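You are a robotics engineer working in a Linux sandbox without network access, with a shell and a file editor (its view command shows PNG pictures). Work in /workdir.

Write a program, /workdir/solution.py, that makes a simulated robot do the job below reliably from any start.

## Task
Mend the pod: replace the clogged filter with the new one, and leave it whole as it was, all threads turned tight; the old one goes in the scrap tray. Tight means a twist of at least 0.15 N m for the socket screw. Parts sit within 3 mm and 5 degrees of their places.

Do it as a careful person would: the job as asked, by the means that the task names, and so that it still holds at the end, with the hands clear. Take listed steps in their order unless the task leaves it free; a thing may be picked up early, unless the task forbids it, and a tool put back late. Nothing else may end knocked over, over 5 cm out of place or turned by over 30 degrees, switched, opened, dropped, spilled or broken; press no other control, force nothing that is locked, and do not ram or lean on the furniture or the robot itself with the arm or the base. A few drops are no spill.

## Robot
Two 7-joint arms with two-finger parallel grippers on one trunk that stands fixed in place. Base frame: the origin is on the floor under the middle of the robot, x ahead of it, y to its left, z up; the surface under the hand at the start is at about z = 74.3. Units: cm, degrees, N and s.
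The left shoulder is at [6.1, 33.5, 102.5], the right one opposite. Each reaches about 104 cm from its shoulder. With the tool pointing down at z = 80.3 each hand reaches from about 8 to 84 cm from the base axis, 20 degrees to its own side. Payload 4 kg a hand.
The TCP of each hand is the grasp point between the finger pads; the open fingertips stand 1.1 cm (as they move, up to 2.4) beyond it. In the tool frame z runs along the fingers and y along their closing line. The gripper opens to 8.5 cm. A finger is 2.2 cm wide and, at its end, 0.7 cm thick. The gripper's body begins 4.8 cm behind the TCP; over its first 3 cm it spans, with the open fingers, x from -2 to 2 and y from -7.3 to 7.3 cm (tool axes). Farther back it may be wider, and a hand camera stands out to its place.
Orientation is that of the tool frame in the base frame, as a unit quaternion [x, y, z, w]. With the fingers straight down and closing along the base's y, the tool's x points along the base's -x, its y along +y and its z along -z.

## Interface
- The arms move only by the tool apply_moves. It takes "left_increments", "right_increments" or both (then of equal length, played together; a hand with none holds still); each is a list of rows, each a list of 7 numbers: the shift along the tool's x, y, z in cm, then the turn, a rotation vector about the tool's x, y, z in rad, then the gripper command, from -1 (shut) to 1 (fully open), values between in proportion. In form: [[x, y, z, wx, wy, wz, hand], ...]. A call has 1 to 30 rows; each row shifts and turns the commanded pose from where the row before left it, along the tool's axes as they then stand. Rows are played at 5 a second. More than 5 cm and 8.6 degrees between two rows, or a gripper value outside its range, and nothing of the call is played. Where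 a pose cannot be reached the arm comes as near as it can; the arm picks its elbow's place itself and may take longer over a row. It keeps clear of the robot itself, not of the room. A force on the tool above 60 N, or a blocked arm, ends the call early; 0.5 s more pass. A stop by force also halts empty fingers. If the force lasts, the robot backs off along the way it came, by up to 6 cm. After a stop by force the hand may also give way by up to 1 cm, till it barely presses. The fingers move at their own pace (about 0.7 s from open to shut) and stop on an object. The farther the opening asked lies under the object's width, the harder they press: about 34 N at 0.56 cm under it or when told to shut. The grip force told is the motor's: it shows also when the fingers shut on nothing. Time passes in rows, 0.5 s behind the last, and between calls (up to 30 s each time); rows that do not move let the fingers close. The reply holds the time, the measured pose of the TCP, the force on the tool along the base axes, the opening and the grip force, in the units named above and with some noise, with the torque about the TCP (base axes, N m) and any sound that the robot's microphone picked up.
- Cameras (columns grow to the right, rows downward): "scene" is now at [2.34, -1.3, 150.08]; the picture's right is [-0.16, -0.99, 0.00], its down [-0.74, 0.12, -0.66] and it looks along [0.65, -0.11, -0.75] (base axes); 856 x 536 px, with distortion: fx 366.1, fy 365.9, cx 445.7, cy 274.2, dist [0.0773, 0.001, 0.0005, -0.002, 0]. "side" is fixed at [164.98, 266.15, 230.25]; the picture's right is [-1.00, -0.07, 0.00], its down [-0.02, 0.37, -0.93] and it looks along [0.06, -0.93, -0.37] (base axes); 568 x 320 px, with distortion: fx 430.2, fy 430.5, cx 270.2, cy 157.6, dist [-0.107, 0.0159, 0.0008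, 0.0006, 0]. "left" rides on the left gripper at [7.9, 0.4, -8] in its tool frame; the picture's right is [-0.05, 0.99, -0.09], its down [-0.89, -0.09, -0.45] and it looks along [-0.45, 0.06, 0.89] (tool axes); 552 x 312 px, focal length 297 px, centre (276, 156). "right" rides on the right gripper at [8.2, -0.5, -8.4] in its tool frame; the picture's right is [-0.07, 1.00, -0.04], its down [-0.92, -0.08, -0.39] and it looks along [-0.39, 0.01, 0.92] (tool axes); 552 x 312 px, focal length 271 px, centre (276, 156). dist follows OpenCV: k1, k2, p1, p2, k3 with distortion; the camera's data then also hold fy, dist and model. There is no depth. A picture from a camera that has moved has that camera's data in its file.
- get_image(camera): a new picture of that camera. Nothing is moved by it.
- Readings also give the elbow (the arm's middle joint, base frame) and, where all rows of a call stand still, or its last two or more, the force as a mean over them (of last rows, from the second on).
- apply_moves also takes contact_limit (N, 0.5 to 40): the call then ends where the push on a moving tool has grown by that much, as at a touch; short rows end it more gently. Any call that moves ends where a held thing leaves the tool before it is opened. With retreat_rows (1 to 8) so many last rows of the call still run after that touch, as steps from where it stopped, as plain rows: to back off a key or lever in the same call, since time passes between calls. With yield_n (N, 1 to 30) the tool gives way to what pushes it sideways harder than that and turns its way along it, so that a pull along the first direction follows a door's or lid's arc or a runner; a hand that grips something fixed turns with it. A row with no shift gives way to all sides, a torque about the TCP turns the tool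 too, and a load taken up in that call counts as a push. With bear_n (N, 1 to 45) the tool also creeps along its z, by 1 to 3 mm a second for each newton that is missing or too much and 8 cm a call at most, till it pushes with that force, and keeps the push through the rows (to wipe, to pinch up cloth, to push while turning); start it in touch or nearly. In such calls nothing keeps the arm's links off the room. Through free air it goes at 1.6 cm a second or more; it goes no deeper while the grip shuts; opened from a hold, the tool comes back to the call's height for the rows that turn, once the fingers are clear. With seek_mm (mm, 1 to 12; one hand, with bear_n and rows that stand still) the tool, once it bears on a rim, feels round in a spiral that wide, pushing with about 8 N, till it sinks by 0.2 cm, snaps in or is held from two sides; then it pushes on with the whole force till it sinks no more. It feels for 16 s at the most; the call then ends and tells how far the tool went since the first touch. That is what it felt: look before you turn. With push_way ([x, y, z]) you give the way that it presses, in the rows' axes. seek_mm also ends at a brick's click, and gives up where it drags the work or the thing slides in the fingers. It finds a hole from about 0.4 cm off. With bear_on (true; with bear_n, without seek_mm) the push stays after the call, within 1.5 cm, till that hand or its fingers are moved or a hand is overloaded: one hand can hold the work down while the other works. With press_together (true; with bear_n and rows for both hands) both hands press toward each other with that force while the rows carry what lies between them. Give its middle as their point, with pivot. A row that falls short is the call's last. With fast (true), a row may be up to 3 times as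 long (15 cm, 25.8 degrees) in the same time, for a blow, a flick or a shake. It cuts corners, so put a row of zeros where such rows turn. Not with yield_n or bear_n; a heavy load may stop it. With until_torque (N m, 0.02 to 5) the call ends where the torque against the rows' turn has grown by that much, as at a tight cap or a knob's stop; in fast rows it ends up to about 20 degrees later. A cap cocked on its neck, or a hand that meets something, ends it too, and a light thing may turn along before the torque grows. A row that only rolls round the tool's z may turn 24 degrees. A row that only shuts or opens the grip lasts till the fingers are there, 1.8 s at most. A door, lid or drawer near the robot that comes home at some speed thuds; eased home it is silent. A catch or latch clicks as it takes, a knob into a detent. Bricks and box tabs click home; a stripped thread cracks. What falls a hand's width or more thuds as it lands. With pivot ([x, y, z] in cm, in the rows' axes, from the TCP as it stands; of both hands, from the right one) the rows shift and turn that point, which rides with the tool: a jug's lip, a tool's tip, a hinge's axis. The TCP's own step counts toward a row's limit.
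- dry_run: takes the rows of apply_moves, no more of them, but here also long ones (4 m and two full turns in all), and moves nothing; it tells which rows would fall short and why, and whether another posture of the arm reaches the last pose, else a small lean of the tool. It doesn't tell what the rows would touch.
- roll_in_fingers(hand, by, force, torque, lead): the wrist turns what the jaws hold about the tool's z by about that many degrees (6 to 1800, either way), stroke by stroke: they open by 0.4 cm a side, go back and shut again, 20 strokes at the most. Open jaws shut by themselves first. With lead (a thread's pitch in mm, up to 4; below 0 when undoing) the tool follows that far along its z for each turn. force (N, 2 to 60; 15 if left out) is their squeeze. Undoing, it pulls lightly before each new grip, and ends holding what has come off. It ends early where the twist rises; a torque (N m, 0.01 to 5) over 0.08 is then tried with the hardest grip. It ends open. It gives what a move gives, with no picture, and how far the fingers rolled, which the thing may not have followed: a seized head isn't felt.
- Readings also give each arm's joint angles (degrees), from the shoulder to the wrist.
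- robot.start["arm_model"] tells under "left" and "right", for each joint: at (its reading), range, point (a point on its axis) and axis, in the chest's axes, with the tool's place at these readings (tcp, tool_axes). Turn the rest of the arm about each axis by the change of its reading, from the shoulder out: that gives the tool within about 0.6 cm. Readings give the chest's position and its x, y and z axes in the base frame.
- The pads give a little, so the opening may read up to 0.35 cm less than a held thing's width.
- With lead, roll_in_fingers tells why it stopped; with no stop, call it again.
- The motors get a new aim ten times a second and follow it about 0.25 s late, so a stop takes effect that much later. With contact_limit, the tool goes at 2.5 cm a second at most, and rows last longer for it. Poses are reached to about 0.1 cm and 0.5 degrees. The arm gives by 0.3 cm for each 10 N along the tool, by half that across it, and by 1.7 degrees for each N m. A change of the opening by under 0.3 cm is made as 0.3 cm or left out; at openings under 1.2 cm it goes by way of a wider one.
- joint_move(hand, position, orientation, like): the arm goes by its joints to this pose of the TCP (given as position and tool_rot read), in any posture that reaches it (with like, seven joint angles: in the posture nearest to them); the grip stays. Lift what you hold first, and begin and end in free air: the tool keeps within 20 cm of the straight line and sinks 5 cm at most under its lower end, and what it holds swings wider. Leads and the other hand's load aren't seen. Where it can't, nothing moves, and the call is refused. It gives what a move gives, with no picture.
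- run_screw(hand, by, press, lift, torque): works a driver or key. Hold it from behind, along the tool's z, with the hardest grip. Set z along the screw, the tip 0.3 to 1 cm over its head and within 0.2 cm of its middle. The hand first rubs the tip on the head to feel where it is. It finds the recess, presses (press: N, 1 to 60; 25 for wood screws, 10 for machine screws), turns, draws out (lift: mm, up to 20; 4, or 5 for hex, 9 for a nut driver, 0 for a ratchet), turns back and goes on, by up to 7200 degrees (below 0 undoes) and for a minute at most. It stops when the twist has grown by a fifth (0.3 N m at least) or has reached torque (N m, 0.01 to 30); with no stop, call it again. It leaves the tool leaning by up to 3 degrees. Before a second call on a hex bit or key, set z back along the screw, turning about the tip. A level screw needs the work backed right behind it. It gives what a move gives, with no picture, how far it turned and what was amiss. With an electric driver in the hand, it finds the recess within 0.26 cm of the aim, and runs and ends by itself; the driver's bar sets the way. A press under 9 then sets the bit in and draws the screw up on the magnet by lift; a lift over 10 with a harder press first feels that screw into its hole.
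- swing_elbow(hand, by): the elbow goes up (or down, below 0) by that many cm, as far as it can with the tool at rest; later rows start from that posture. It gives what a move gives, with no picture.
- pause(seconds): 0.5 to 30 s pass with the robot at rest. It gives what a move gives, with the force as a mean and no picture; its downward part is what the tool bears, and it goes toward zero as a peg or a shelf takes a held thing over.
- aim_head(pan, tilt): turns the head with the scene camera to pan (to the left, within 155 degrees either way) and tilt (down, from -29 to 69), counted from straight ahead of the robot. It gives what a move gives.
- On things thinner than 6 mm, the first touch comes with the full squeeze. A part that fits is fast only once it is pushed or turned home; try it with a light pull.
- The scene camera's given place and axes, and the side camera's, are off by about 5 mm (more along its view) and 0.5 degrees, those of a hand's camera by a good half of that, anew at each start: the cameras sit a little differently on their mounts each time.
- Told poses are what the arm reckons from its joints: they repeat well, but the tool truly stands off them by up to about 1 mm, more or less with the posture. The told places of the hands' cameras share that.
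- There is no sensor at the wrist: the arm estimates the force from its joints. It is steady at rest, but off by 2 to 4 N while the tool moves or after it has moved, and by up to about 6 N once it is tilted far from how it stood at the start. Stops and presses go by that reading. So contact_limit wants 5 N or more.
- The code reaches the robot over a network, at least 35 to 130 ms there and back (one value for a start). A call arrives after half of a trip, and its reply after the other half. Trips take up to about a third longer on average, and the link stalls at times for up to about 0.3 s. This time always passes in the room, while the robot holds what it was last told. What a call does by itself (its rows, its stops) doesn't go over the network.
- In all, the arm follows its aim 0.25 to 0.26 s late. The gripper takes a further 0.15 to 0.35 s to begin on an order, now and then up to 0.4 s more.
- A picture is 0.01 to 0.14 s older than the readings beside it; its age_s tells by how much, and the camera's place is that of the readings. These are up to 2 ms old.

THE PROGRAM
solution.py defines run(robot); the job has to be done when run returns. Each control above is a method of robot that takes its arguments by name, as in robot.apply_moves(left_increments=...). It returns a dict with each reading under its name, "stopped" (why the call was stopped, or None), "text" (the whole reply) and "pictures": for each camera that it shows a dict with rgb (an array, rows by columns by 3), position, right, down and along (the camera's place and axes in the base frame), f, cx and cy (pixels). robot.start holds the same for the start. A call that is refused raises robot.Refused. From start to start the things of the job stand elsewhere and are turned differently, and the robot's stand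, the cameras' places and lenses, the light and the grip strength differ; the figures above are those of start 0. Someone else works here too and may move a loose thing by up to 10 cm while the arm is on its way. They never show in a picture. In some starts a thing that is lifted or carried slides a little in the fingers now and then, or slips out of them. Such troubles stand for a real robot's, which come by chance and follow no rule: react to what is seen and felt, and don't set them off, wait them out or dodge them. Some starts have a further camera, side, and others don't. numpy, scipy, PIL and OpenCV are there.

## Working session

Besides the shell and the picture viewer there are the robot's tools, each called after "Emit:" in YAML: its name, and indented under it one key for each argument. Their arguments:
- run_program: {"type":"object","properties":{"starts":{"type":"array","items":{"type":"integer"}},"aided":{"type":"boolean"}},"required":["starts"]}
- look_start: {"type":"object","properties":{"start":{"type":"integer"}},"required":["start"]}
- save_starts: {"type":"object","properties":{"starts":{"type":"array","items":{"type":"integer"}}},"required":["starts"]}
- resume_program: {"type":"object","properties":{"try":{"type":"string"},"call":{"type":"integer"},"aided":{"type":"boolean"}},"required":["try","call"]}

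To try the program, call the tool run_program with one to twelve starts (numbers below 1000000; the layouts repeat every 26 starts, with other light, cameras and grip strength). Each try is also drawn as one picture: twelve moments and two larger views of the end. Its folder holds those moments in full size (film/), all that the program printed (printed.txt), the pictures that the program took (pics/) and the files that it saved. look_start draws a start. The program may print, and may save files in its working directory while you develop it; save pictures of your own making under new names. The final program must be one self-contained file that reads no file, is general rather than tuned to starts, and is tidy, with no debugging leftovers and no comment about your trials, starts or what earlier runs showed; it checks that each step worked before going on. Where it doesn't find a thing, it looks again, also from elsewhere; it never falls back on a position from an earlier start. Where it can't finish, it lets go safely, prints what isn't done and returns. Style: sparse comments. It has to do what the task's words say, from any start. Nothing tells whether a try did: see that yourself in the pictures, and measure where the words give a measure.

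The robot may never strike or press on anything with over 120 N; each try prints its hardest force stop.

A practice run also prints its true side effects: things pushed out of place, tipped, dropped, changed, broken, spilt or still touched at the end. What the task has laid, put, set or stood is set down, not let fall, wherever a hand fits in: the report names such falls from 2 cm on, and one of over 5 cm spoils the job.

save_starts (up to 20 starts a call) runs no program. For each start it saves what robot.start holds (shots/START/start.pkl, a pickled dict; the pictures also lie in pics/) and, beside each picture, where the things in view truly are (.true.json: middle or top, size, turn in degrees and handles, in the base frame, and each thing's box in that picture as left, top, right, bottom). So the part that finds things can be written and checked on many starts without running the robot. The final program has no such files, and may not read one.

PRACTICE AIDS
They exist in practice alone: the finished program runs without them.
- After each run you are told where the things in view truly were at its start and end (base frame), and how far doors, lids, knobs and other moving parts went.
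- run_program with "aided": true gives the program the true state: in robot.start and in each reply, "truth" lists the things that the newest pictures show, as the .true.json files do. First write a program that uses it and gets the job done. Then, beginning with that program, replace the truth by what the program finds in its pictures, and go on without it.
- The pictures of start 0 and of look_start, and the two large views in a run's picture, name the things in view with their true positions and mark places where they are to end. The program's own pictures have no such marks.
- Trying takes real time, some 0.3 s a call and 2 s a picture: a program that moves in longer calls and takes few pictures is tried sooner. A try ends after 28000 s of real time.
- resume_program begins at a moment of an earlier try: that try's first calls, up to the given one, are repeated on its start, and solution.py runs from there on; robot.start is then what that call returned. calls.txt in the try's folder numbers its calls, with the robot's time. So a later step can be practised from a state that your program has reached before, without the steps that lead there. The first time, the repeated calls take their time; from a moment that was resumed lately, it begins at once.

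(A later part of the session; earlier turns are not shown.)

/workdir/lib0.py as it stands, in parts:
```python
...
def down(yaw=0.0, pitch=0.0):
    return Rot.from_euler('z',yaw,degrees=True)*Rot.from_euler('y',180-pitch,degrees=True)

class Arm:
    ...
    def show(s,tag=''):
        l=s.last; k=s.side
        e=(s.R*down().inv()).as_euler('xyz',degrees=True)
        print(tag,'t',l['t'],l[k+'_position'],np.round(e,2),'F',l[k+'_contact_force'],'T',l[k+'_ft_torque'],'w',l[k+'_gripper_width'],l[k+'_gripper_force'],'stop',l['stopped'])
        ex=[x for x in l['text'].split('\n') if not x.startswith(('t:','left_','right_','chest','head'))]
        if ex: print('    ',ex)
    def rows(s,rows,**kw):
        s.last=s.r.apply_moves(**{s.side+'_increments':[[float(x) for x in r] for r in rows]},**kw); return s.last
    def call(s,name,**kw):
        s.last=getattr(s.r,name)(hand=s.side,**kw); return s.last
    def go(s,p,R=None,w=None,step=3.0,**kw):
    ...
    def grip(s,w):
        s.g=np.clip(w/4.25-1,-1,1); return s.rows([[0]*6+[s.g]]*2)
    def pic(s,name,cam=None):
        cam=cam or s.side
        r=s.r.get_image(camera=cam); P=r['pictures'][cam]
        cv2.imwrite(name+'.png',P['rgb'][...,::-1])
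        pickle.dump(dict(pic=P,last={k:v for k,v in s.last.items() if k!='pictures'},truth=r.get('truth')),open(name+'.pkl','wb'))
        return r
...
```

```bash
cd /workdir; ls runs/003_start0 runs/003_start0/pics; head -c 5000 runs/003_start0/printed.txt; cat runs/003_start0/calls.txt | head; cat > mont.py <<'E'
import sys,cv2,numpy as np
# mont.py out cols scale files...
out,cols,sc=sys.argv[1],int(sys.argv[2]),float(sys.argv[3])
ims=[]
for f in sys.argv[4:]:
    crop=None
    if ':' in f: f,c=f.split(':'); crop=list(map(int,c.split(',')))
    im=cv2.imread(f)
    if crop: im=im[crop[1]:crop[3],crop[0]:crop[2]]
    im=cv2.resize(im,None,fx=sc,fy=sc,interpolation=cv2.INTER_CUBIC if sc>1 else cv2.INTER_AREA)
    if 'leaf' in f: im=np.ascontiguousarray(im[::-1,::-1])
    cv2.putText(im,f.replace('runs/','').replace('pics/','')[-34:-4],(4,14),0,0.45,(0,255,255),1); ims.append(im)
h=max(i.shape[0] for i in ims); w=max(i.shape[1] for i in ims)
W=np.zeros((h*((len(ims)+cols-1)//cols),w*cols,3),np.uint8)
for k,i in enumerate(ims): W[k//cols*h:k//cols*h+i.shape[0],k%cols*w:k%cols*w+i.shape[1]]=i
cv2.imwrite('/workdir/pics/'+out+'.png',W)
E
cd runs/003_start0; python3 ../../mont.py a 2 1.8 leaf[0-4].png;  python3 ../../mont.py b 2 1.8 pod[1-4].png rack1.png fil1.png
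```

```text
runs/003_start0:
calls.txt
fil0.pkl
fil0.png
fil1.pkl
fil1.png
fil2.pkl
fil2.png
film
film.png
leaf0.pkl
leaf0.png
leaf1.pkl
leaf1.png
leaf2.pkl
leaf2.png
leaf3.pkl
leaf3.png
leaf4.pkl
leaf4.png
pics
pod0.pkl
pod0.png
pod1.pkl
pod1.png
pod2.pkl
pod2.png
pod3.pkl
pod3.png
pod4.pkl
pod4.png
printed.txt
rack0.pkl
rack0.png
rack1.pkl
rack1.png
scene.pkl
scene.png
solution.py

runs/003_start0/pics:
000_left.json
000_left.png
000_right.json
000_right.png
000_scene.json
000_scene.png
000_side.json
000_side.png
002_left.json
002_left.png
004_left.json
004_left.png
007_left.json
007_left.png
009_left.json
009_left.png
011_left.json
011_left.png
014_left.json
014_left.png
016_left.json
016_left.png
018_left.json
018_left.png
021_left.json
021_left.png
023_left.json
023_left.png
025_left.json
025_left.png
029_left.json
029_left.png
031_left.json
031_left.png
036_right.json
036_right.png
039_right.json
039_right.png
041_right.json
041_right.png
044_scene.json
044_scene.png
[{'name': 'new filter', 'centre': [67.8, -27.1, 75.8], 'size': [3.0, 3.0, 3.0], 'yaw': -43.0, 'tilt': 0, 'foot_top_z': [74.3, 77.3]}, {'name': 'suction plate', 'centre': [69.9, -2.7, 82.1], 'size': [15.2, 5.2, 3.3], 'yaw': -100.0, 'tilt': 0, 'foot_top_z': [80.5, 83.8]}, {'name': 'socket screw', 'centre': [71.0, 3.5, 81.0], 'size': [1.3, 1.3, 2.1], 'yaw': -100.0, 'tilt': 0, 'foot_top_z': [80.0, 82.1]}, {'name': 'socket screw', 'centre': [68.8, -8.9, 81.0], 'size': [1.3, 1.3, 2.1], 'yaw': -100.0, 'tilt': 0, 'foot_top_z': [80.0, 82.1]}, {'name': 'scrap tray', 'top': [58.6, -19.1, 74.7], 'size': [12.5, 9.7], 'yaw': 148.0}, {'name': 'scrap tray', 'centre': [58.6, -19.1, 75.7], 'size': [13.6, 10.7, 2.9], 'yaw': 148.0, 'tilt': 0, 'foot_top_z': [74.3, 77.1]}, {'name': 'tee handle hex key', 'centre': [74.6, 27.4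, 80.6], 'size': [2.2, 7.6, 11.4], 'yaw': -100.0, 'tilt': 0, 'foot_top_z': [74.9, 86.3]}]
 t 1.9 [54.93, -0.01, 107.95] [ -0.12   0.1  -10.1 ] F [1.1, 1.9, -2.8] T [-0.36, 0.31, -0.06] w 8.51 0.0 stop None
     ["left joints allow a turn about the tool's z of: [30.0, -350.0]"]
['stopped', 'text', 't', 'left_position', 'left_tool_rot', 'left_contact_force', 'left_ft_torque', 'left_gripper_width', 'left_gripper_force', 'left_joint angles', 'left_elbow', 'right_position', 'right_tool_rot', 'right_contact_force', 'right_ft_torque', 'right_gripper_width', 'right_gripper_force', 'right_joint angles', 'right_elbow', "left joints allow a turn about the tool's z of", 'chest position', 'chest axes', 'head pan, tilt', 'truth', 'pictures'] [] 0.7824099063873291
leaf0 t 3.7 [69.25, -3.97, 102.83] [ -0.12 -34.95  -9.95] F [-2.1, 2.0, 0.2] T [-0.47, -0.1, -0.13] w 8.51 0.0 stop None
     ["left joints allow a turn about the tool's z of: [50.0, -360.0]"]
{'stopped': None, 'text': 'taken', 'taken': '', 'truth': [{'name': 'new filter', 'centre': [67.8, -27.1, 75.8], 'size': [3.0, 3.0, 3.0], 'yaw': -43.0, 'tilt': 0, 'foot_top_z': [74.3, 77.3]}, {'name': 'suction plate', 'centre': [69.9, -2.7, 82.1], 'size': [15.2, 5.2, 3.3], 'yaw': -100.0, 'tilt': 0, 'foot_top_z': [80.5, 83.8]}, {'name': 'socket screw', 'centre': [71.0, 3.5, 81.0], 'size': [1.3, 1.3, 2.1], 'yaw': -100.0, 'tilt': 0, 'foot_top_z': [80.0, 82.1]}, {'name': 'socket screw', 'centre': [68.8, -8.9, 81.0], 'size': [1.3, 1.3, 2.1], 'yaw': -100.0, 'tilt': 0, 'foot_top_z': [80.0, 82.1]}, {'name': 'scrap tray', 'top': [58.6, -19.1, 74.7], 'size': [12.5, 9.7], 'yaw': 148.0}, {'name': 'vacuum pod leaflet', 'centre': [90.6, -7.1, 86.5], 'size': [38.8, 17.8, 24.5], 'yaw': -113.0, 'tilt': 0, 'foot_top_z': [74.3, 98.8]}, {'name': 'scrap tray',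 'centre': [58.6, -19.1, 75.7], 'size': [13.6, 10.7, 2.9], 'yaw': 148.0, 'tilt': 0, 'foot_top_z': [74.3, 77.1]}, {'name': 'tee handle hex key', 'centre': [74.6, 27.4, 80.6], 'size': [2.2, 7.6, 11.4], 'yaw': -100.0, 'tilt': 0, 'foot_top_z': [74.9, 86.3]}]}
leaf1 t 5.5 [78.62, 2.89, 98.03] [  0.07 -30.02 -10.  ] F [0.0, 2.7, -1.1] T [-0.48, -0.09, -0.18] w 8.51 0.0 stop None
     ["left joints allow a turn about the tool's z of: [30.0, -360.0]"]
leaf2 t 7.9 [77.33, -12.14, 98.02] [  0.14 -30.71 -10.03] F [-0.3, 2.7, -2.3] T [-0.45, -0.07, -0.14] w 8.51 0.1 stop None
     ["left joints allow a turn about the tool's z of: [0.0, 0.0]"]
leaf3 t 10.0 [78.09, 2.55, 92.93] [ -0.13 -19.43 -10.1 ] F [-0.9, 1.3, -0.8] T [-0.22, -0.16, -0.18] w 8.51 0.1 stop None
     ["left joints allow a turn about the tool's z of: [20.0, -350.0]"]
leaf4 t 11.6 [77.52, -4.74, 92.7] [ 1.000e-02 -1.989e+01 -1.002e+01] F [-0.8, 1.0, 0.8] T [-0.18, 0.02, -0.07] w 8.51 0.0 stop None
     ['left hand out of reach, approached as far as the arm can: row 3 (row 3: joint 4 at its end (1 is at the shoulder); short by 1.7 cm and 0.0 degrees)', "left joints allow a turn about the tool's z of: [10.0, -330.0]"]
 t 12.8 [76.46, -4.46, 92.93] [ -0.16 -18.03  -9.96] F [1.5, 0.4, 0.7] T [0.08, 0.17, -0.07] w 8.51 0.1 stop None
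     ['left hand out of reach, approached as far as the arm can: row 1 (row 1: joint 4 at its end (1 is at the shoulder); short by 1.7 cm and 5.0 degrees)', "left joints allow a turn about the tool's z of: [10.0, -330.0]"]
 t 14.8 [73.85, -3.69, 90.7] [ -0.12 -11.76 -10.02] F [1.2, 0.1, 0.3] T [-0.06, 0.29, -0.05] w 8.51 0.0 stop None
     ['left hand out of reach, approached as far as the arm can: row 2 (row 2: joint 4 at its end (1 is at the shoulder); short by 0.9 cm and 3.0 degrees)', "left joints allow a turn about the tool's z of: [10.0, -330.0]"]
[{'name': 'new filter', 'centre': [67.8, -27.1, 75.8], 'size': [3.0, 3.0, 3.0], 'yaw': -43.0, 'tilt': 0, 'foot_top_z': [74.3, 77.3]}, {'name': 'touch valve', 'centre': [69.9, -2.7, 82.7], 'size': [2.3, 2.3, 2.8], 'yaw': -100.0, 'tilt': 0, 'foot_top_z': [81.3, 84.1]}, {'name': 'suction plate', 'centre': [69.9, -2.7, 82.1], 'size': [15.2, 5.2, 3.3], 'yaw': -100.0, 'tilt': 0, 'foot_top_z': [80.5, 83.8]}, {'name': 'socket screw', 'centre': [71.0, 3.5, 81.0], 'size': [1.3, 1.3, 2.1], 'yaw': -100.0, 'tilt': 0, 'foot_top_z1 1.9 s apply_moves
2 2.0 s get_image
3 3.7 s apply_moves
4 3.8 s get_image
5 5.5 s apply_moves
6 5.5 s get_image
7 7.9 s apply_moves
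8 8.0 s get_image
9 10.0 s apply_moves
10 10.1 s get_image
```

View /workdir/pics/a.png

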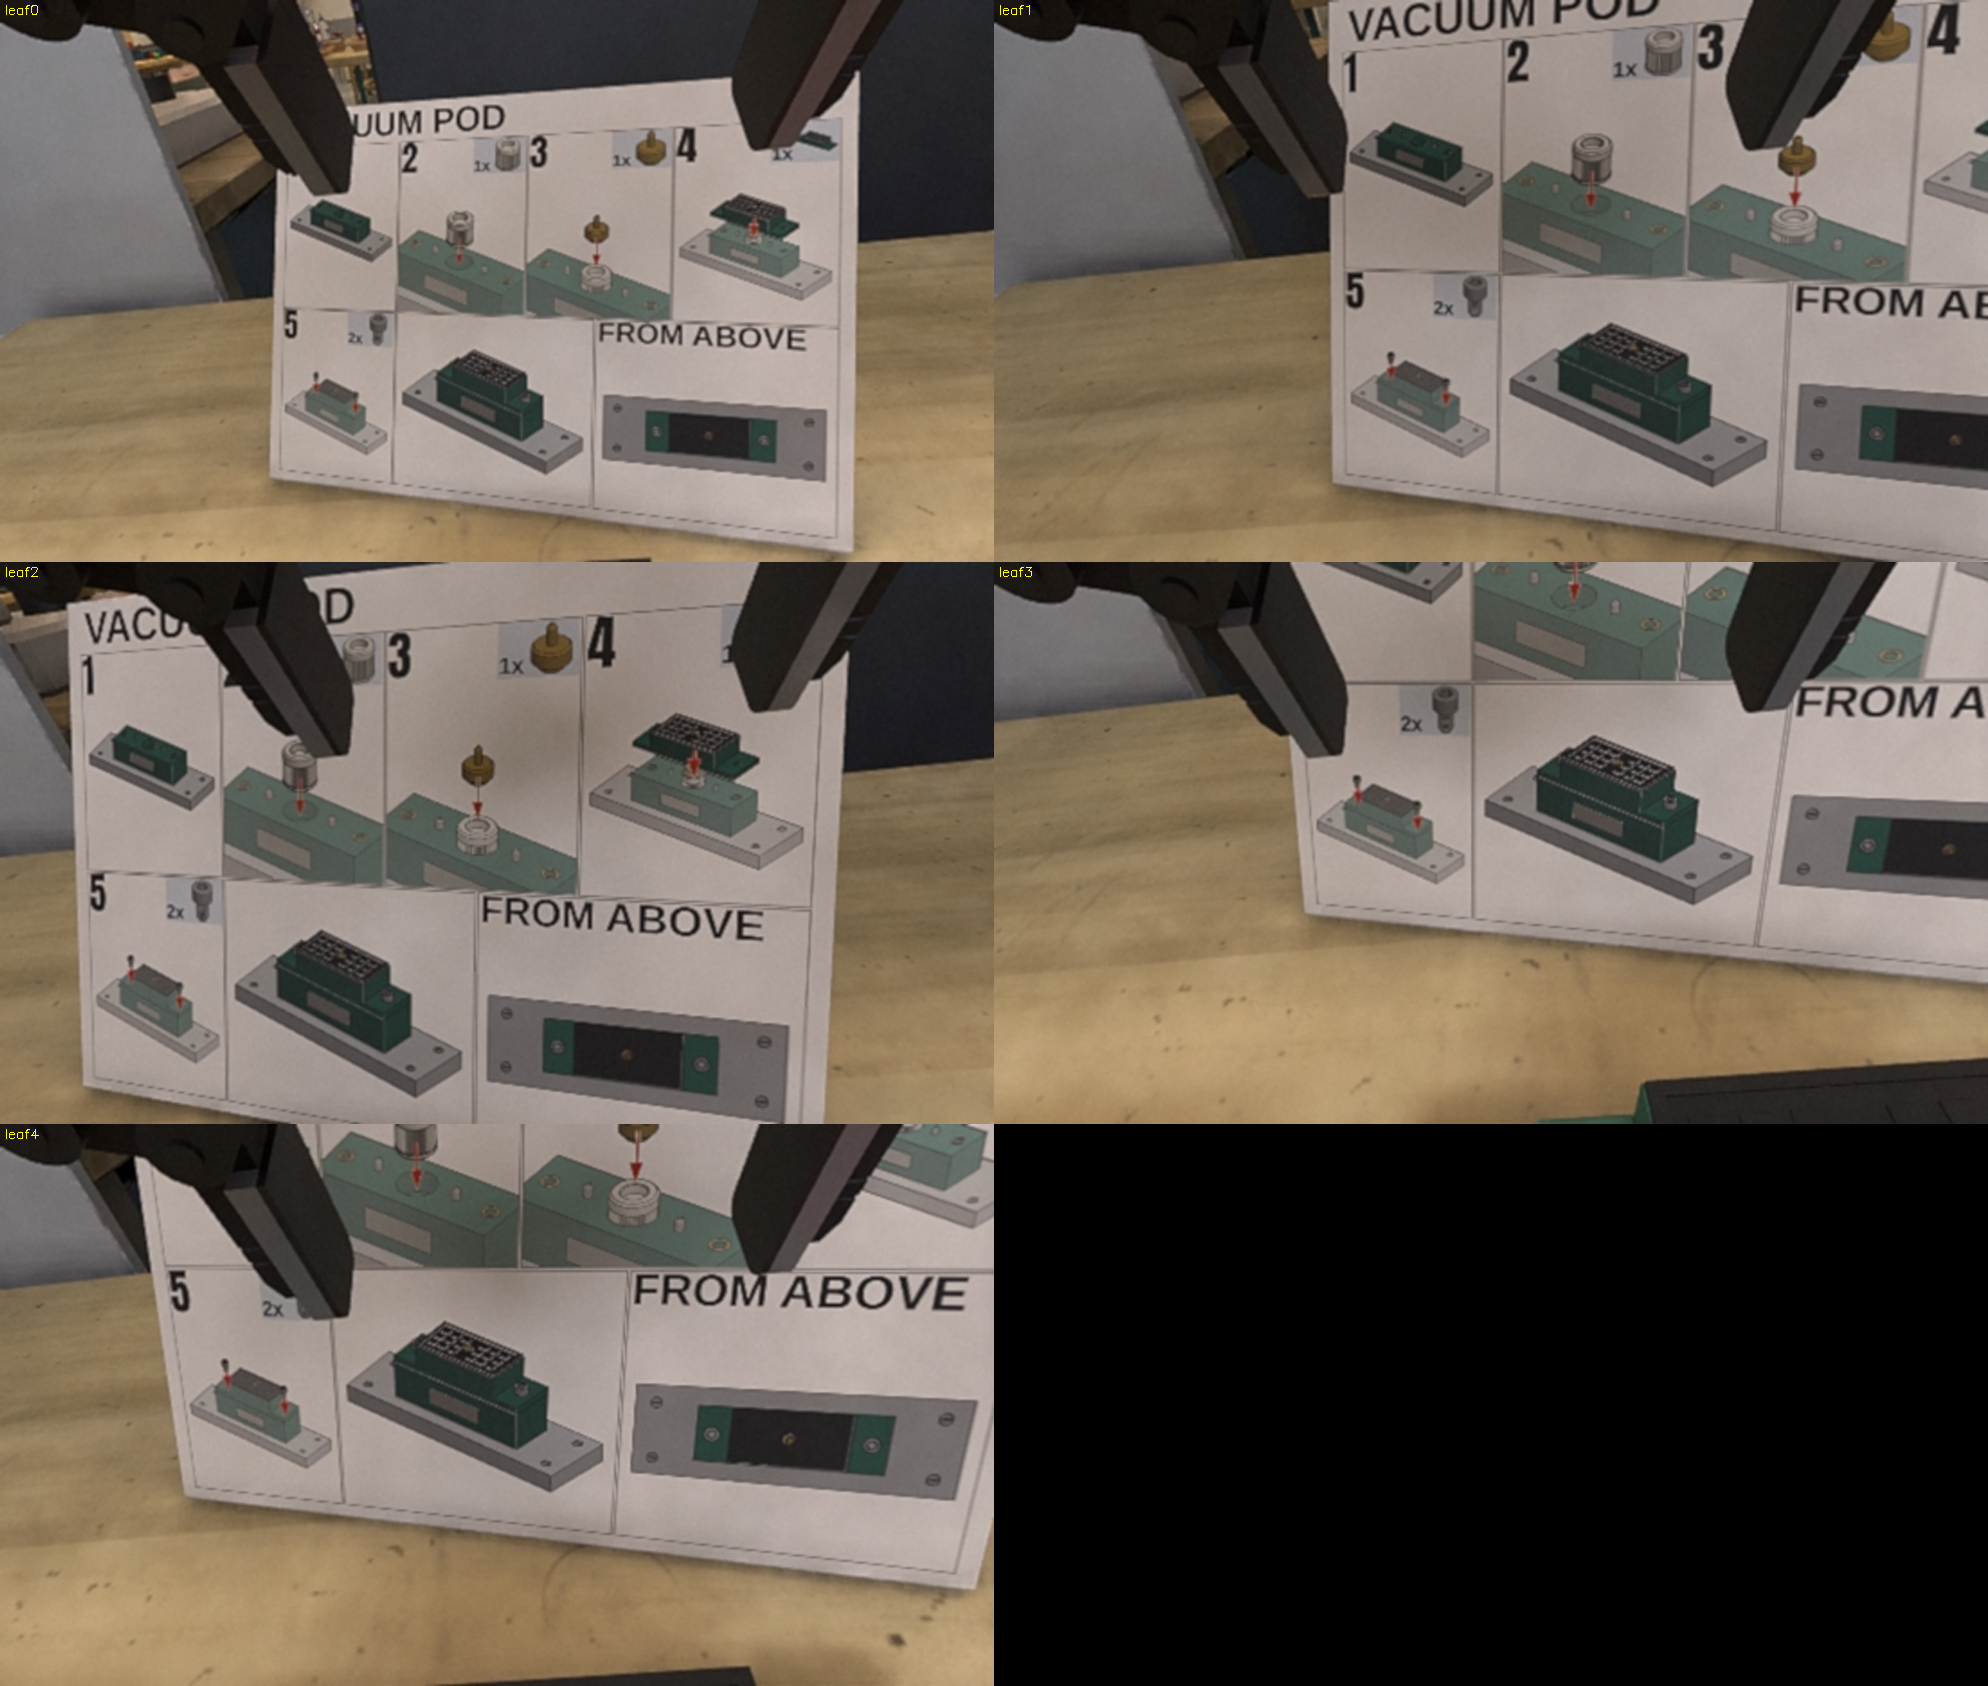

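View /workdir/pics/b.png

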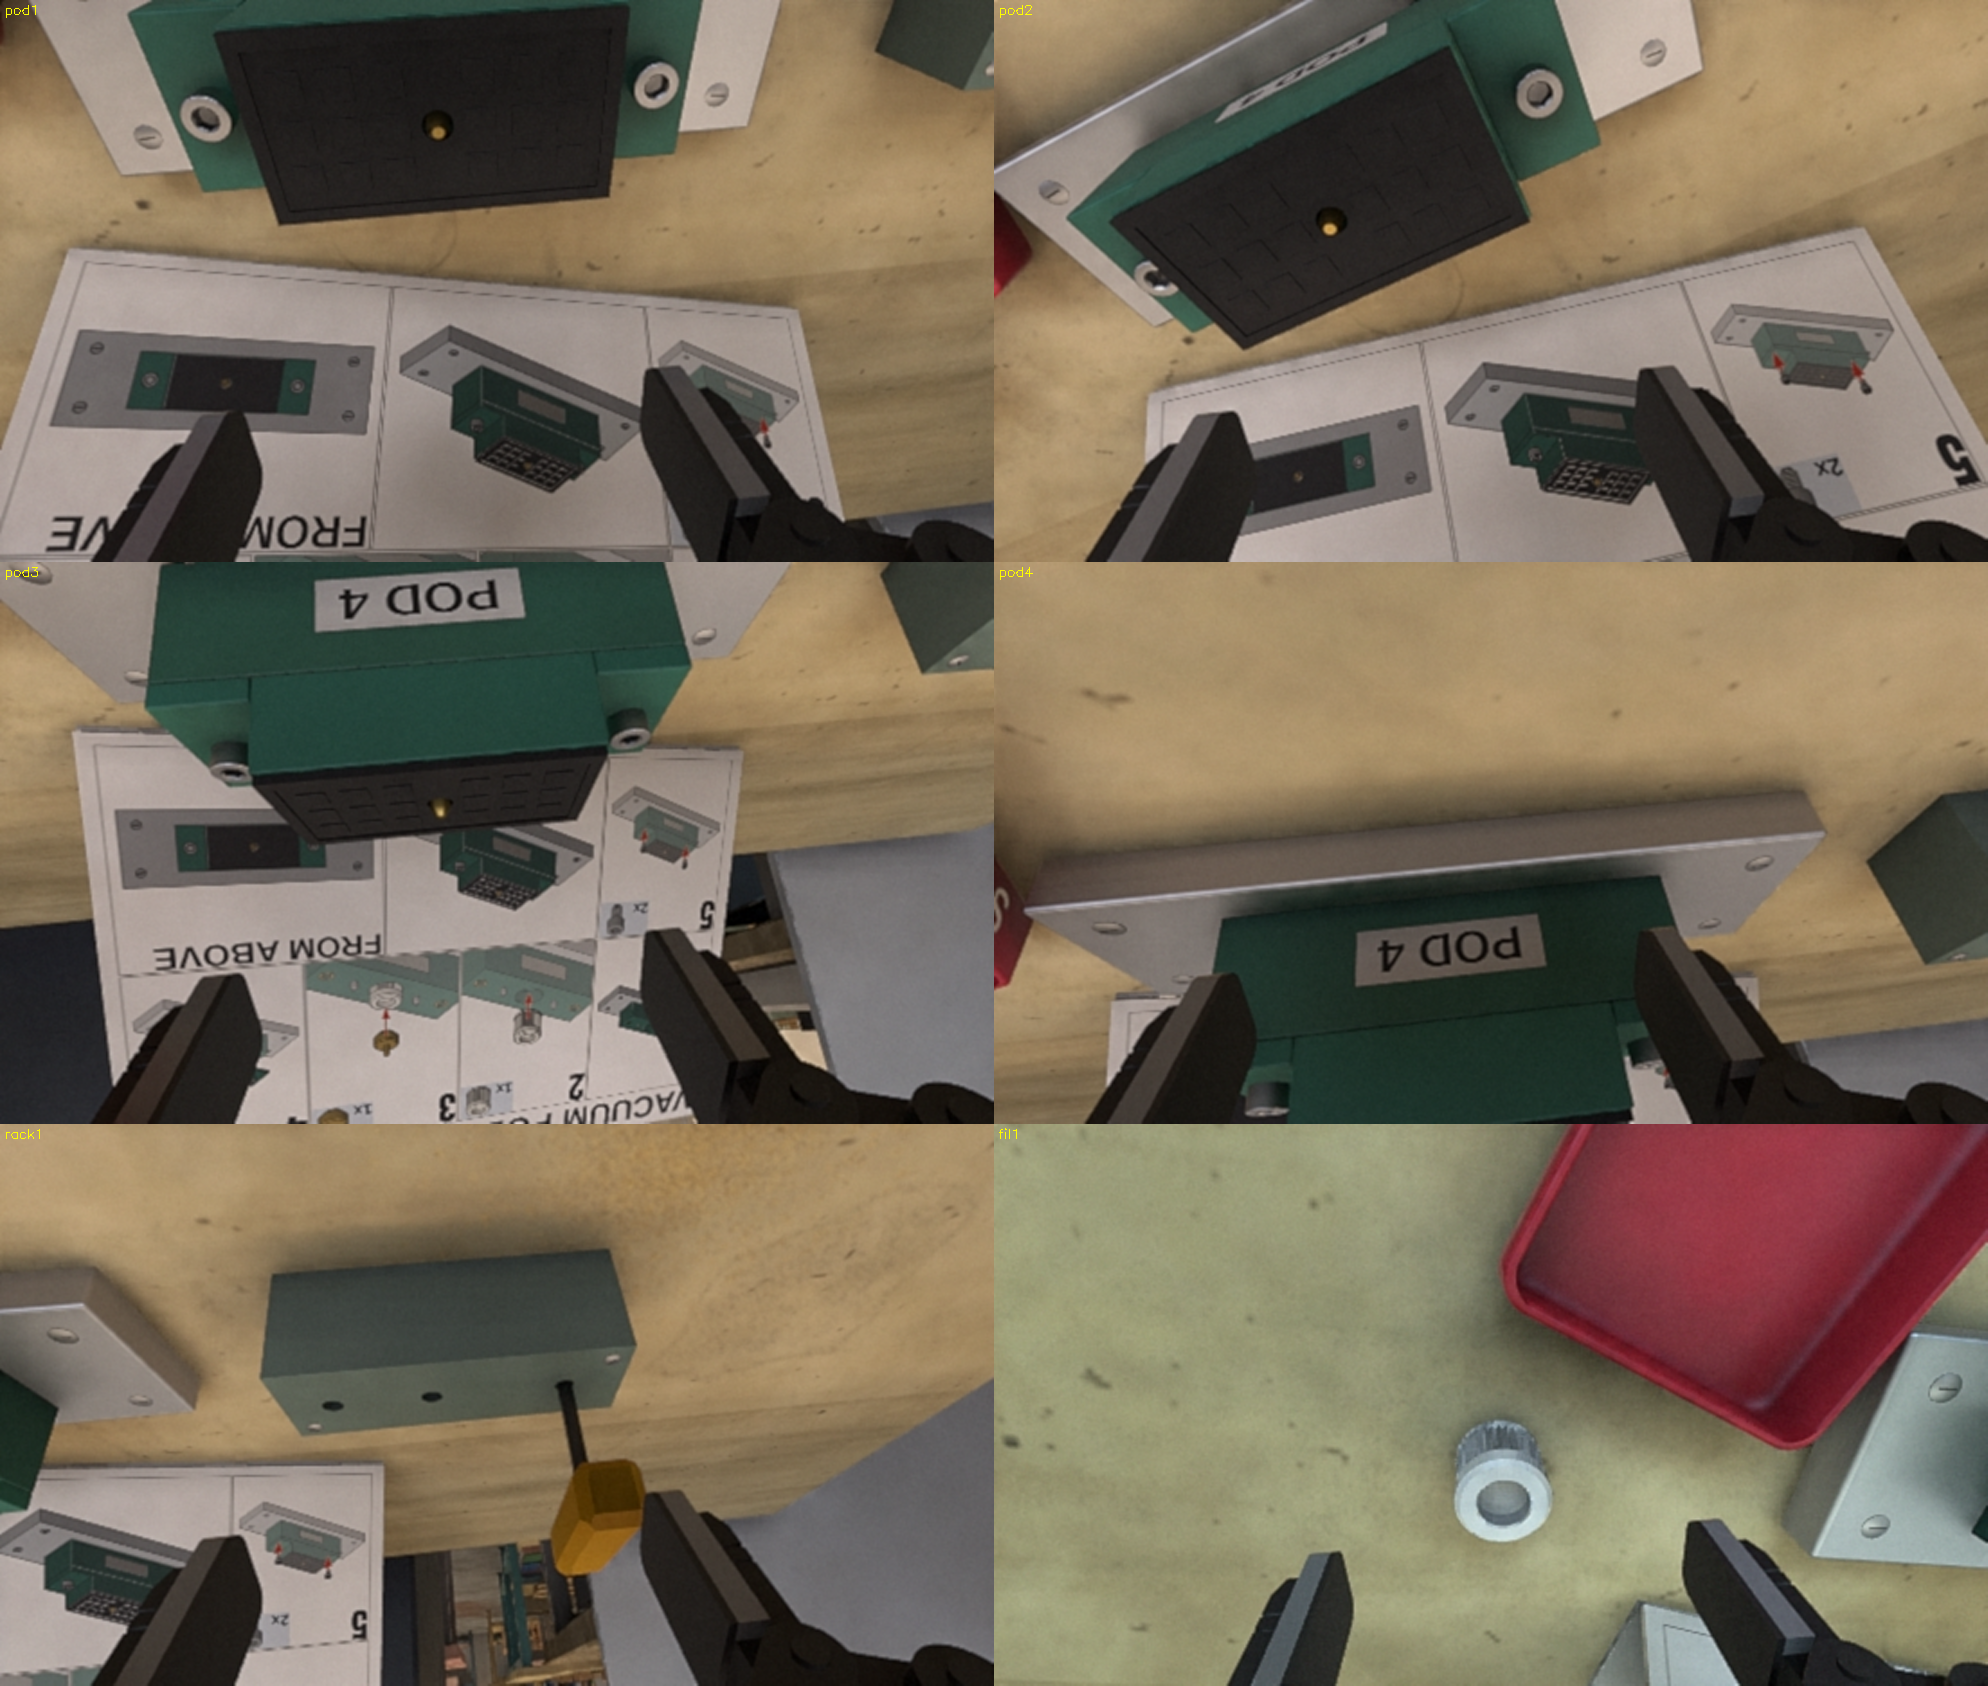

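```bash
cd /workdir; python3 - <<'E'
s=open('lib0.py').read()
s=s.replace("Rot.from_euler('y',180-pitch,degrees=True)","Rot.from_euler('y',-pitch,degrees=True)*Rot.from_euler('x',180,degrees=True)")
s=s.replace("'chest','head'))]","'chest','head','left joints','right joints'))]")
s+='''
def tr(r,*names):
    for t in r.get('truth') or []:
        if any(n in t['name'] for n in names): print('   TRUE',*[v for k,v in t.items() if k!='box'])
np.set_printoptions(suppress=True,precision=2)
'''
open('lib0.py','w').write(s)
E
cat lib0.py > solution.py; cat >> solution.py <<'E'
def run(robot):
    L=Arm(robot,'left')
    print(robot.start['left_joint angles'])
    L.go([50,30,105],down(-90)); L.show(); print(L.last['left_joint angles'])
    L.go([55,30,100],down(8)); L.show(); print(L.last['left_joint angles'])
    for i in range(2): L.rows([[0]*6+[1]]); L.show('zero')
    for i in range(3): L.go([55,30,100],down(8)); L.show('again')
    for i in range(4): L.rows([[0.02,0,0,0,0,0,1]]); L.show('x+.02')
    L.go([64.3,20.3,90],down(8)); L.show(); tr(L.pic('pod0'),'screw')
    L.go([62.6,50.4,92],down(8),w=5); L.show(); L.pic('key0')
    L.go([62.6,50.4,85.0],down(8),contact_limit=8); L.show(); L.pic('key1')
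    L.grip(0); L.show(); tr(L.pic('key2'),'key')
    L.go([62.6,50.4,96],down(8)); L.show(); tr(L.pic('key3'),'key')
    L.go([66.4,26.5,96],down(8)); L.show()
    L.go([66.4,26.5,92.8],down(8)); L.show(); tr(L.pic('key4'),'key','screw')
    t=time.time()
    L.call('run_screw',by=-720,press=10,lift=5); L.show(); tr(L.pic('key5'),'key','screw'); print(time.time()-t)
    print({k:v for k,v in L.last.items() if k not in('truth','text') and not k.startswith(('left_','right_'))})
E
```

```text
(no output)
```

Emit:
run_program:
  starts: [1]
  aided: true

```text
start 1: the program ran to its end; ended at 85 s after 26 calls; force stops 0; side effects: pod key is still touched; pod screw1 was turned back after it was tightened; picture: runs/004_start1/film.png
truly, at the start (base frame, cm): new filter middle [59.8, 8.7, 75.5], turned -35.0 degrees; suction plate middle [67.3, 20.3, 81.9], turned -82.0 degrees; socket screw middle [66.4, 26.5, 80.8], turned -82.0 degrees; socket screw middle [68.2, 14.0, 80.8], turned -82.0 degrees; scrap tray top [65.8, -14.7, 74.4], turned -69.0 degrees; tee handle hex key middle [62.6, 50.4, 80.3], turned -82.0 degrees; scrap tray middle [65.8, -14.7, 75.6], turned -69.0 degrees
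truly, at the end (base frame, cm): new filter middle [59.8, 8.7, 75.5], turned -35.0 degrees; suction plate middle [67.3, 20.3, 81.9], turned -82.0 degrees; socket screw middle [66.4, 26.5, 80.9], turned -27.0 degrees; socket screw middle [68.2, 14.0, 80.8], turned -82.0 degrees; scrap tray top [65.8, -14.7, 74.4], turned -69.0 degrees; tee handle hex key middle [66.4, 26.5, 87.7], turned 34.0 degrees; vacuum pod leaflet middle [98.9, 11.7, 88.3], turned -77.0 degrees; scrap tray middle [65.8, -14.7, 75.6], turned -69.0 degrees
 0.01  8.02] F [-1.6, 0.1, 1.5] T [0.02, -0.11, 0.02] w 8.53 0.0 stop None
x+.02 t 10.9 [55.06, 29.92, 100.08] [-0.11  0.01  8.02] F [-1.6, 0.2, 1.5] T [0.01, -0.12, 0.02] w 8.53 0.0 stop None
x+.02 t 11.7 [55.06, 29.92, 100.09] [-0.11  0.01  8.02] F [-1.6, 0.1, 1.5] T [0.01, -0.12, 0.02] w 8.53 0.1 stop None
x+.02 t 12.5 [55.06, 29.92, 100.09] [-0.11  0.01  8.02] F [-1.6, 0.0, 1.5] T [0.02, -0.13, 0.01] w 8.53 0.0 stop None
x+.02 t 13.3 [55.06, 29.92, 100.09] [-0.11  0.01  8.02] F [-1.6, 0.1, 1.5] T [0.01, -0.13, 0.01] w 8.53 0.0 stop None
 t 15.1 [64.39, 20.39, 89.97] [ 0.34 -0.02  8.26] F [-0.7, -1.5, -0.9] T [0.27, -0.03, 0.07] w 8.53 0.0 stop None
   TRUE socket screw [66.4, 26.5, 80.8] [1.3, 1.3, 2.1] -82.0 0 [79.7, 81.8]
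   TRUE socket screw [68.2, 14.0, 80.8] [1.3, 1.3, 2.1] -82.0 0 [79.7, 81.8]
 t 18.0 [62.72, 50.37, 91.9] [-0.36 -0.2   8.02] F [-1.4, -0.6, -0.3] T [0.17, -0.2, -0.04] w 5.05 0.0 stop None
 t 21.4 [62.59, 50.5, 85.02] [ 0.11 -0.12  7.8 ] F [-1.8, -1.7, 0.6] T [0.26, -0.34, -0.02] w 5.05 0.0 stop None
 t 23.1 [62.58, 50.52, 85.03] [ 0.1  -0.24  7.8 ] F [-1.9, -1.5, 0.7] T [0.28, -0.34, -0.01] w 2.15 57.5 stop None
   TRUE tee handle hex key [62.6, 50.4, 80.3] [2.2, 7.6, 11.4] -82.0 1 [74.6, 86.0]
 t 24.6 [62.59, 50.23, 95.99] [ 0.23 -0.02  7.8 ] F [-1.3, 1.7, -2.1] T [-0.33, -0.15, 0.11] w 2.15 57.8 stop None
   TRUE tee handle hex key [62.6, 50.2, 91.3] [2.2, 7.6, 11.4] -82.0 0 [85.6, 97.0]
 t 27.1 [66.5, 26.58, 95.99] [-0.11  0.12  8.26] F [-1.2, 2.8, 1.3] T [-0.39, -0.08, -0.06] w 2.15 58.0 stop None
 t 28.1 [66.41, 26.47, 92.83] [0.01 0.11 7.8 ] F [-2.2, 0.5, 0.6] T [-0.23, -0.28, 0.0] w 2.15 57.8 stop None
   TRUE socket screw [66.4, 26.5, 80.8] [1.3, 1.3, 2.1] -82.0 0 [79.7, 81.8]
   TRUE socket screw [68.2, 14.0, 80.8] [1.3, 1.3, 2.1] -82.0 0 [79.7, 81.8]
   TRUE tee handle hex key [66.4, 26.4, 88.1] [2.2, 7.6, 11.4] -82.0 1 [82.4, 93.8]
 t 84.6 [66.55, 26.45, 92.47] [  0.15   0.21 124.46] F [-1.6, 0.0, -0.6] T [0.05, -0.36, -0.02] w 2.15 57.6 stop None
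     ['turned: -421.0']
   TRUE socket screw [66.4, 26.5, 80.9] [1.3, 1.3, 2.1] -27.0 0 [79.9, 82.0]
   TRUE socket screw [68.2, 14.0, 80.8] [1.3, 1.3, 2.1] -82.0 0 [79.7, 81.8]
   TRUE tee handle hex key [66.4, 26.5, 87.7] [2.2, 7.6, 11.4] 34.0 0 [82.0, 93.5]
47.99651122093201
{'stopped': None, 't': 84.6, 'chest position': [0.02, -0.01, 102.47], 'chest axes': [[1.0, 0.0, 0.0], [0.0, 1.0, 0.0], [0.0, 0.0, 1.0]], 'head pan, tilt': [8.8, 50.3], 'turned': -421.0, 'pictures': {}}
```

```bash
cd /workdir/runs/004_start1; head -12 printed.txt; cat calls.txt | tail -12; python3 ../../mont.py a 2 1.2 pod0.png key[0-5].png
```

```text
[127.3, -42.3, 73.3, 85.9, 41.7, 104.0, 132.7]
 t 3.0 [50.03, 29.97, 104.99] [ -0.16   0.16 -90.16] F [0.8, 0.7, -0.1] T [-0.13, 0.04, 0.07] w 8.53 0.1 stop None
[138.5, -33.1, 106.5, 84.7, 31.8, 85.8, 58.4]
 t 6.2 [54.97, 30.02, 100.01] [-0.11  0.01  8.15] F [-0.8, 0.3, 1.6] T [-0.14, -0.17, -0.06] w 8.53 0.0 stop None
[155.6, -31.4, 138.0, 81.1, 21.0, 75.5, -26.9]
zero t 7.0 [54.95, 30.02, 100.05] [-0.11  0.01  8.02] F [-0.9, 0.3, 1.6] T [-0.14, -0.18, -0.06] w 8.53 0.1 stop None
zero t 7.8 [54.95, 30.02, 100.04] [-0.11  0.01  8.02] F [-0.9, 0.4, 1.7] T [-0.15, -0.19, -0.06] w 8.53 0.0 stop None
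again t 8.6 [55.07, 30.01, 100.03] [-0.11  0.01  8.02] F [-1.1, 0.5, 2.0] T [-0.07, -0.22, -0.09] w 8.53 0.0 stop None
again t 9.4 [54.95, 30.0, 99.93] [-0.11  0.01  8.02] F [-1.2, 0.5, 1.8] T [-0.09, -0.15, 0.0] w 8.53 0.0 stop None
again t 10.2 [55.05, 29.92, 100.1] [-0.11  0.01  8.02] F [-1.6, 0.1, 1.5] T [0.02, -0.11, 0.02] w 8.53 0.0 stop None
x+.02 t 10.9 [55.06, 29.92, 100.08] [-0.11  0.01  8.02] F [-1.6, 0.2, 1.5] T [0.01, -0.12, 0.02] w 8.53 0.0 stop None
x+.02 t 11.7 [55.06, 29.92, 100.09] [-0.11  0.01  8.02] F [-1.6, 0.1, 1.5] T [0.01, -0.12, 0.02] w 8.53 0.1 stop None
15 18.0 s get_image
16 21.4 s apply_moves
17 21.5 s get_image
18 23.1 s apply_moves
19 23.2 s get_image
20 24.6 s apply_moves
21 24.7 s get_image
22 27.1 s apply_moves
23 28.1 s apply_moves
24 28.1 s get_image
25 84.6 s run_screw
26 84.7 s get_image
```

View /workdir/pics/a.png

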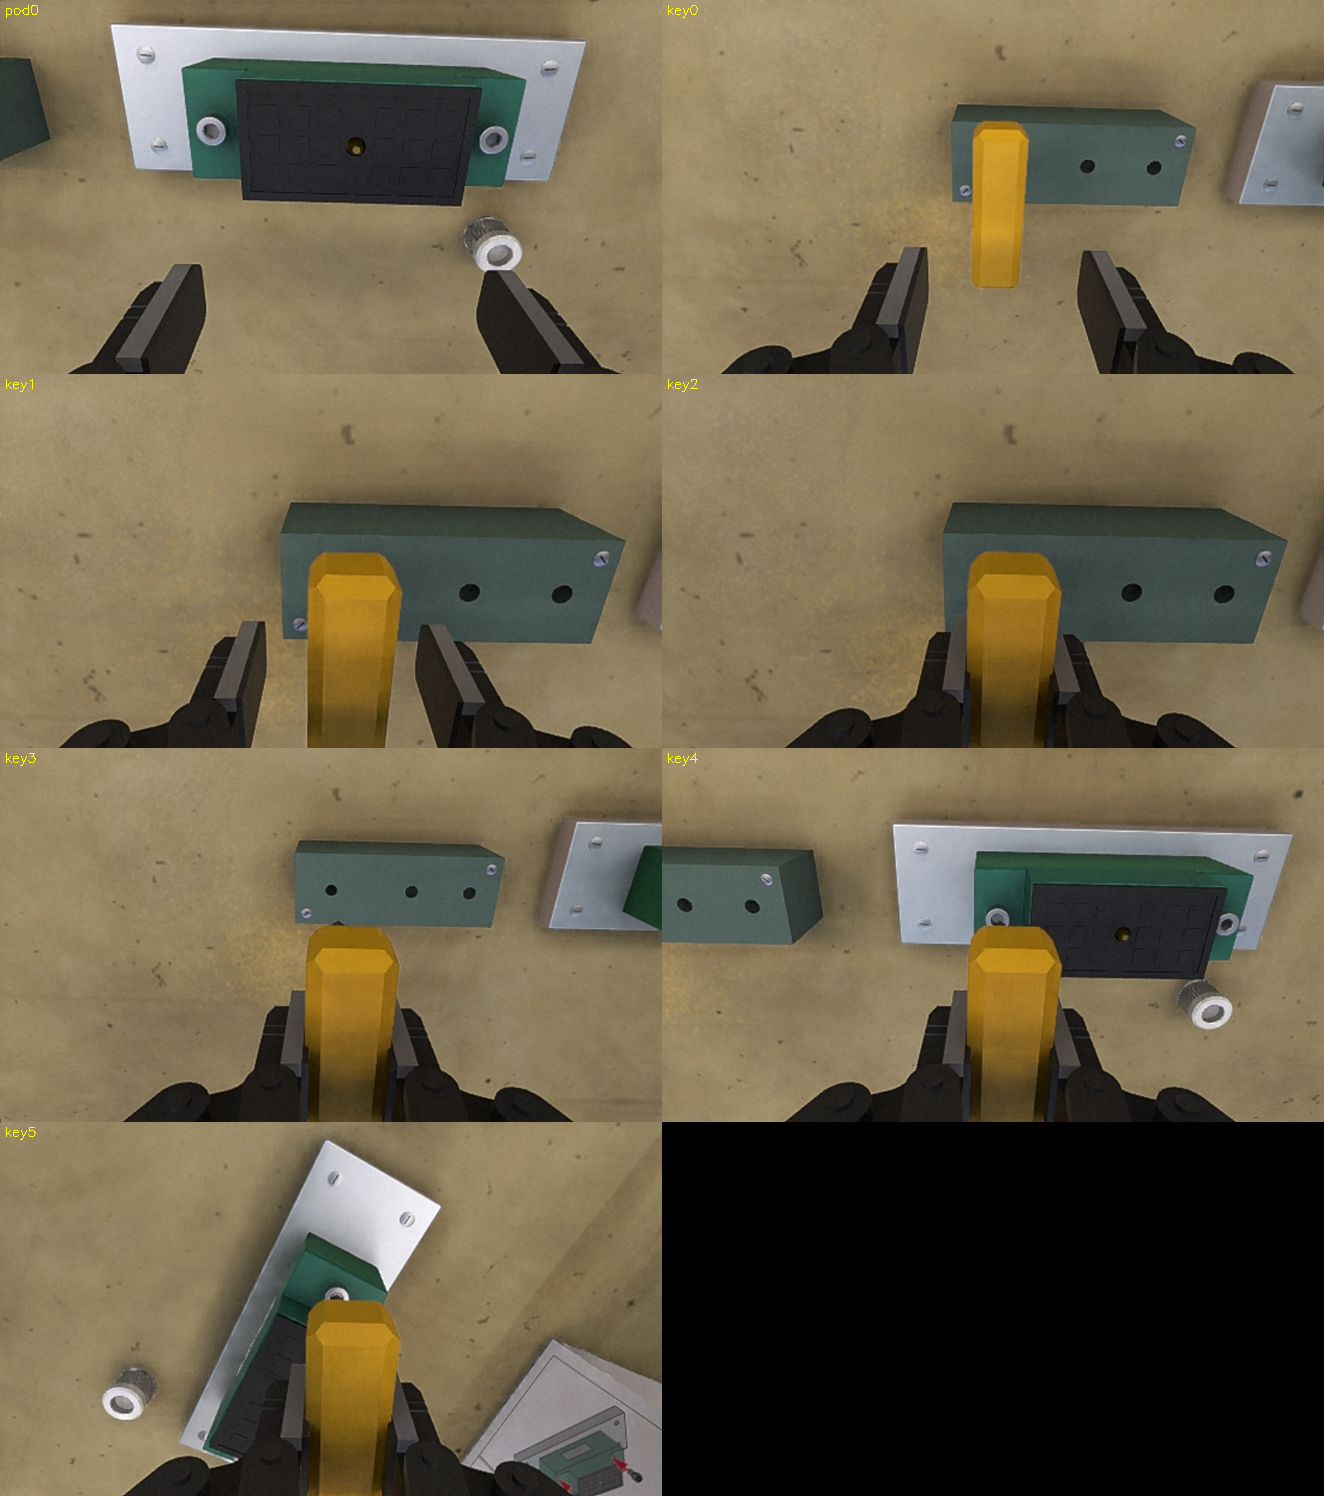

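```bash
cd /workdir; cat lib0.py > solution.py; cat >> solution.py <<'E'
def run(robot):
    L=Arm(robot,'left'); L.g=-1
    L.show('start')
    Z=[0]*6+[-1]
    for i in range(10): L.rows([[0.03,0,0,0,0,0,-1]]); L.show('x+.03')
    for i in range(10): L.rows([[-0.03,0,0,0,0,0,-1]]); L.show('x-.03')
    for i in range(12):
        L.rows([[0,0,0.12,0,0,0,-1]]); L.show('z+')
        if L.last['left_contact_force'][2]>9: break
    tr(L.pic('k0'),'key','screw')
    for i in range(16):
        L.rows([[0,0,0,0,0,-0.1,-1]]); L.show('turn')
    tr(L.pic('k1'),'key','screw')
    L.rows([Z]*5,bear_n=8); L.show('bear')
    for i in range(12):
        L.rows([[0,0,0,0,0,-0.05,-1]]); L.show('turn')
    tr(L.pic('k2'),'key','screw')
    for i in range(40):
        L.rows([[0,0,0,0,0,0.07,-1]]); L.show('back')
        if abs(L.last['left_ft_torque'][2])>0.9: break
    tr(L.pic('k3'),'key','screw')
E
```

```text
(no output)
```

Emit:
resume_program:
  try: "004_start1"
  call: 23
  aided: true

```text
start 1: the program ran to its end; ended at 111 s after 105 calls; force stops 0; side effects: pod key is still touched; picture: runs/005_start1/film.png
truly, at the start (base frame, cm): new filter middle [59.8, 8.7, 75.5], turned -35.0 degrees; suction plate middle [67.3, 20.3, 81.9], turned -82.0 degrees; socket screw middle [66.4, 26.5, 80.8], turned -82.0 degrees; socket screw middle [68.2, 14.0, 80.8], turned -82.0 degrees; scrap tray top [65.8, -14.7, 74.4], turned -69.0 degrees; tee handle hex key middle [62.6, 50.4, 80.3], turned -82.0 degrees; scrap tray middle [65.8, -14.7, 75.6], turned -69.0 degrees
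truly, at the end (base frame, cm): new filter middle [59.8, 8.7, 75.5], turned -35.0 degrees; touch valve middle [67.3, 20.3, 82.5], turned -82.0 degrees; suction plate middle [67.3, 20.3, 81.9], turned -82.0 degrees; socket screw middle [66.4, 26.5, 80.8], turned -111.0 degrees; socket screw middle [68.2, 14.0, 80.8], turned -82.0 degrees; scrap tray top [65.8, -14.7, 74.4], turned -69.0 degrees; tee handle hex key middle [66.5, 26.5, 87.0], turned -115.0 degrees; vacuum pod leaflet middle [98.9, 11.7, 88.3], turned -77.0 degrees; scrap tray middle [65.8, -14.7, 75.6], turned -69.0 degrees
ne
back t 96.3 [66.44, 26.44, 91.78] [ 0.02 -0.26 45.65] F [-1.0, 0.7, 6.6] T [-0.23, -0.19, -0.16] w 2.15 57.6 stop None
back t 97.1 [66.46, 26.43, 91.78] [ 0.07 -0.15 41.58] F [-0.9, 1.3, 8.6] T [-0.33, -0.05, -0.05] w 2.15 58.1 stop None
back t 98.0 [66.46, 26.42, 91.78] [ 0.22 -0.07 37.7 ] F [-1.4, 0.8, 8.9] T [0.02, -0.3, 0.05] w 2.15 57.6 stop None
back t 98.8 [66.44, 26.45, 91.78] [ 0.08 -0.14 33.83] F [-2.6, 1.3, 7.6] T [-0.03, -0.42, -0.01] w 2.15 57.7 stop None
back t 99.6 [66.46, 26.43, 91.77] [ 0.33 -0.09 30.02] F [-2.9, 0.6, 8.5] T [0.06, -0.26, 0.0] w 2.15 57.8 stop None
back t 100.3 [66.44, 26.45, 91.77] [ 0.06 -0.25 25.88] F [-3.3, 0.2, 8.4] T [0.18, -0.43, -0.07] w 2.15 57.6 stop None
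back t 101.1 [66.49, 26.44, 91.77] [ 0.25  0.07 21.79] F [-2.1, -0.2, 9.1] T [0.27, -0.39, 0.03] w 2.15 57.9 stop None
back t 101.9 [66.49, 26.45, 91.77] [ 0.24  0.08 17.72] F [-2.4, 0.1, 9.3] T [0.11, -0.23, -0.04] w 2.15 57.6 stop None
back t 102.7 [66.45, 26.52, 91.73] [-0.11  0.01 13.78] F [-2.4, -0.7, 8.7] T [0.21, -0.49, -0.05] w 2.15 58.0 stop None
back t 103.5 [66.47, 26.48, 91.73] [ 0.23 -0.02  9.76] F [-2.4, 1.0, 8.7] T [0.02, -0.33, -0.03] w 2.15 57.5 stop None
back t 104.3 [66.48, 26.45, 91.75] [ 0.34 -0.02  5.96] F [-3.2, 1.2, 8.9] T [-0.02, -0.43, 0.08] w 2.15 57.4 stop None
back t 105.1 [66.45, 26.47, 91.75] [ 0.23 -0.12  1.95] F [-4.4, 1.0, 8.0] T [0.05, -0.46, 0.2] w 2.15 57.8 stop None
back t 106.0 [66.47, 26.48, 91.75] [ 0.23  0.   -2.06] F [-4.0, 1.1, 8.3] T [0.1, -0.67, 0.28] w 2.15 57.2 stop None
back t 106.8 [66.49, 26.48, 91.75] [ 0.22  0.13 -5.73] F [-3.7, 2.2, 10.3] T [0.03, -0.5, 0.21] w 2.15 57.5 stop None
back t 107.6 [66.48, 26.49, 91.75] [ 0.23  0.02 -9.76] F [-2.6, 3.0, 9.1] T [-0.31, -0.37, 0.33] w 2.15 57.9 stop None
back t 108.4 [66.47, 26.49, 91.75] [  0.23   0.03 -13.55] F [-3.3, 2.6, 9.2] T [-0.28, -0.31, 0.4] w 2.15 57.4 stop None
back t 109.2 [66.48, 26.5, 91.74] [  0.1    0.13 -17.25] F [-3.7, 1.7, 9.6] T [-0.1, -0.45, 0.51] w 2.15 58.2 stop None
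back t 110.0 [66.48, 26.52, 91.75] [  0.11   0.02 -21.32] F [-4.0, 1.8, 9.1] T [-0.26, -0.4, 0.46] w 2.15 57.3 stop None
back t 110.8 [66.48, 26.53, 91.75] [  0.11   0.03 -25.54] F [-3.1, 0.4, 8.0] T [0.0, -0.45, 0.66] w 2.15 57.9 stop None
   TRUE socket screw [66.4, 26.5, 80.8] [1.3, 1.3, 2.1] -111.0 0 [79.7, 81.8]
   TRUE socket screw [68.2, 14.0, 80.8] [1.3, 1.3, 2.1] -82.0 0 [79.7, 81.8]
   TRUE tee handle hex key [66.5, 26.5, 87.0] [2.2, 7.6, 11.4] -115.0 0 [81.3, 92.7]
```

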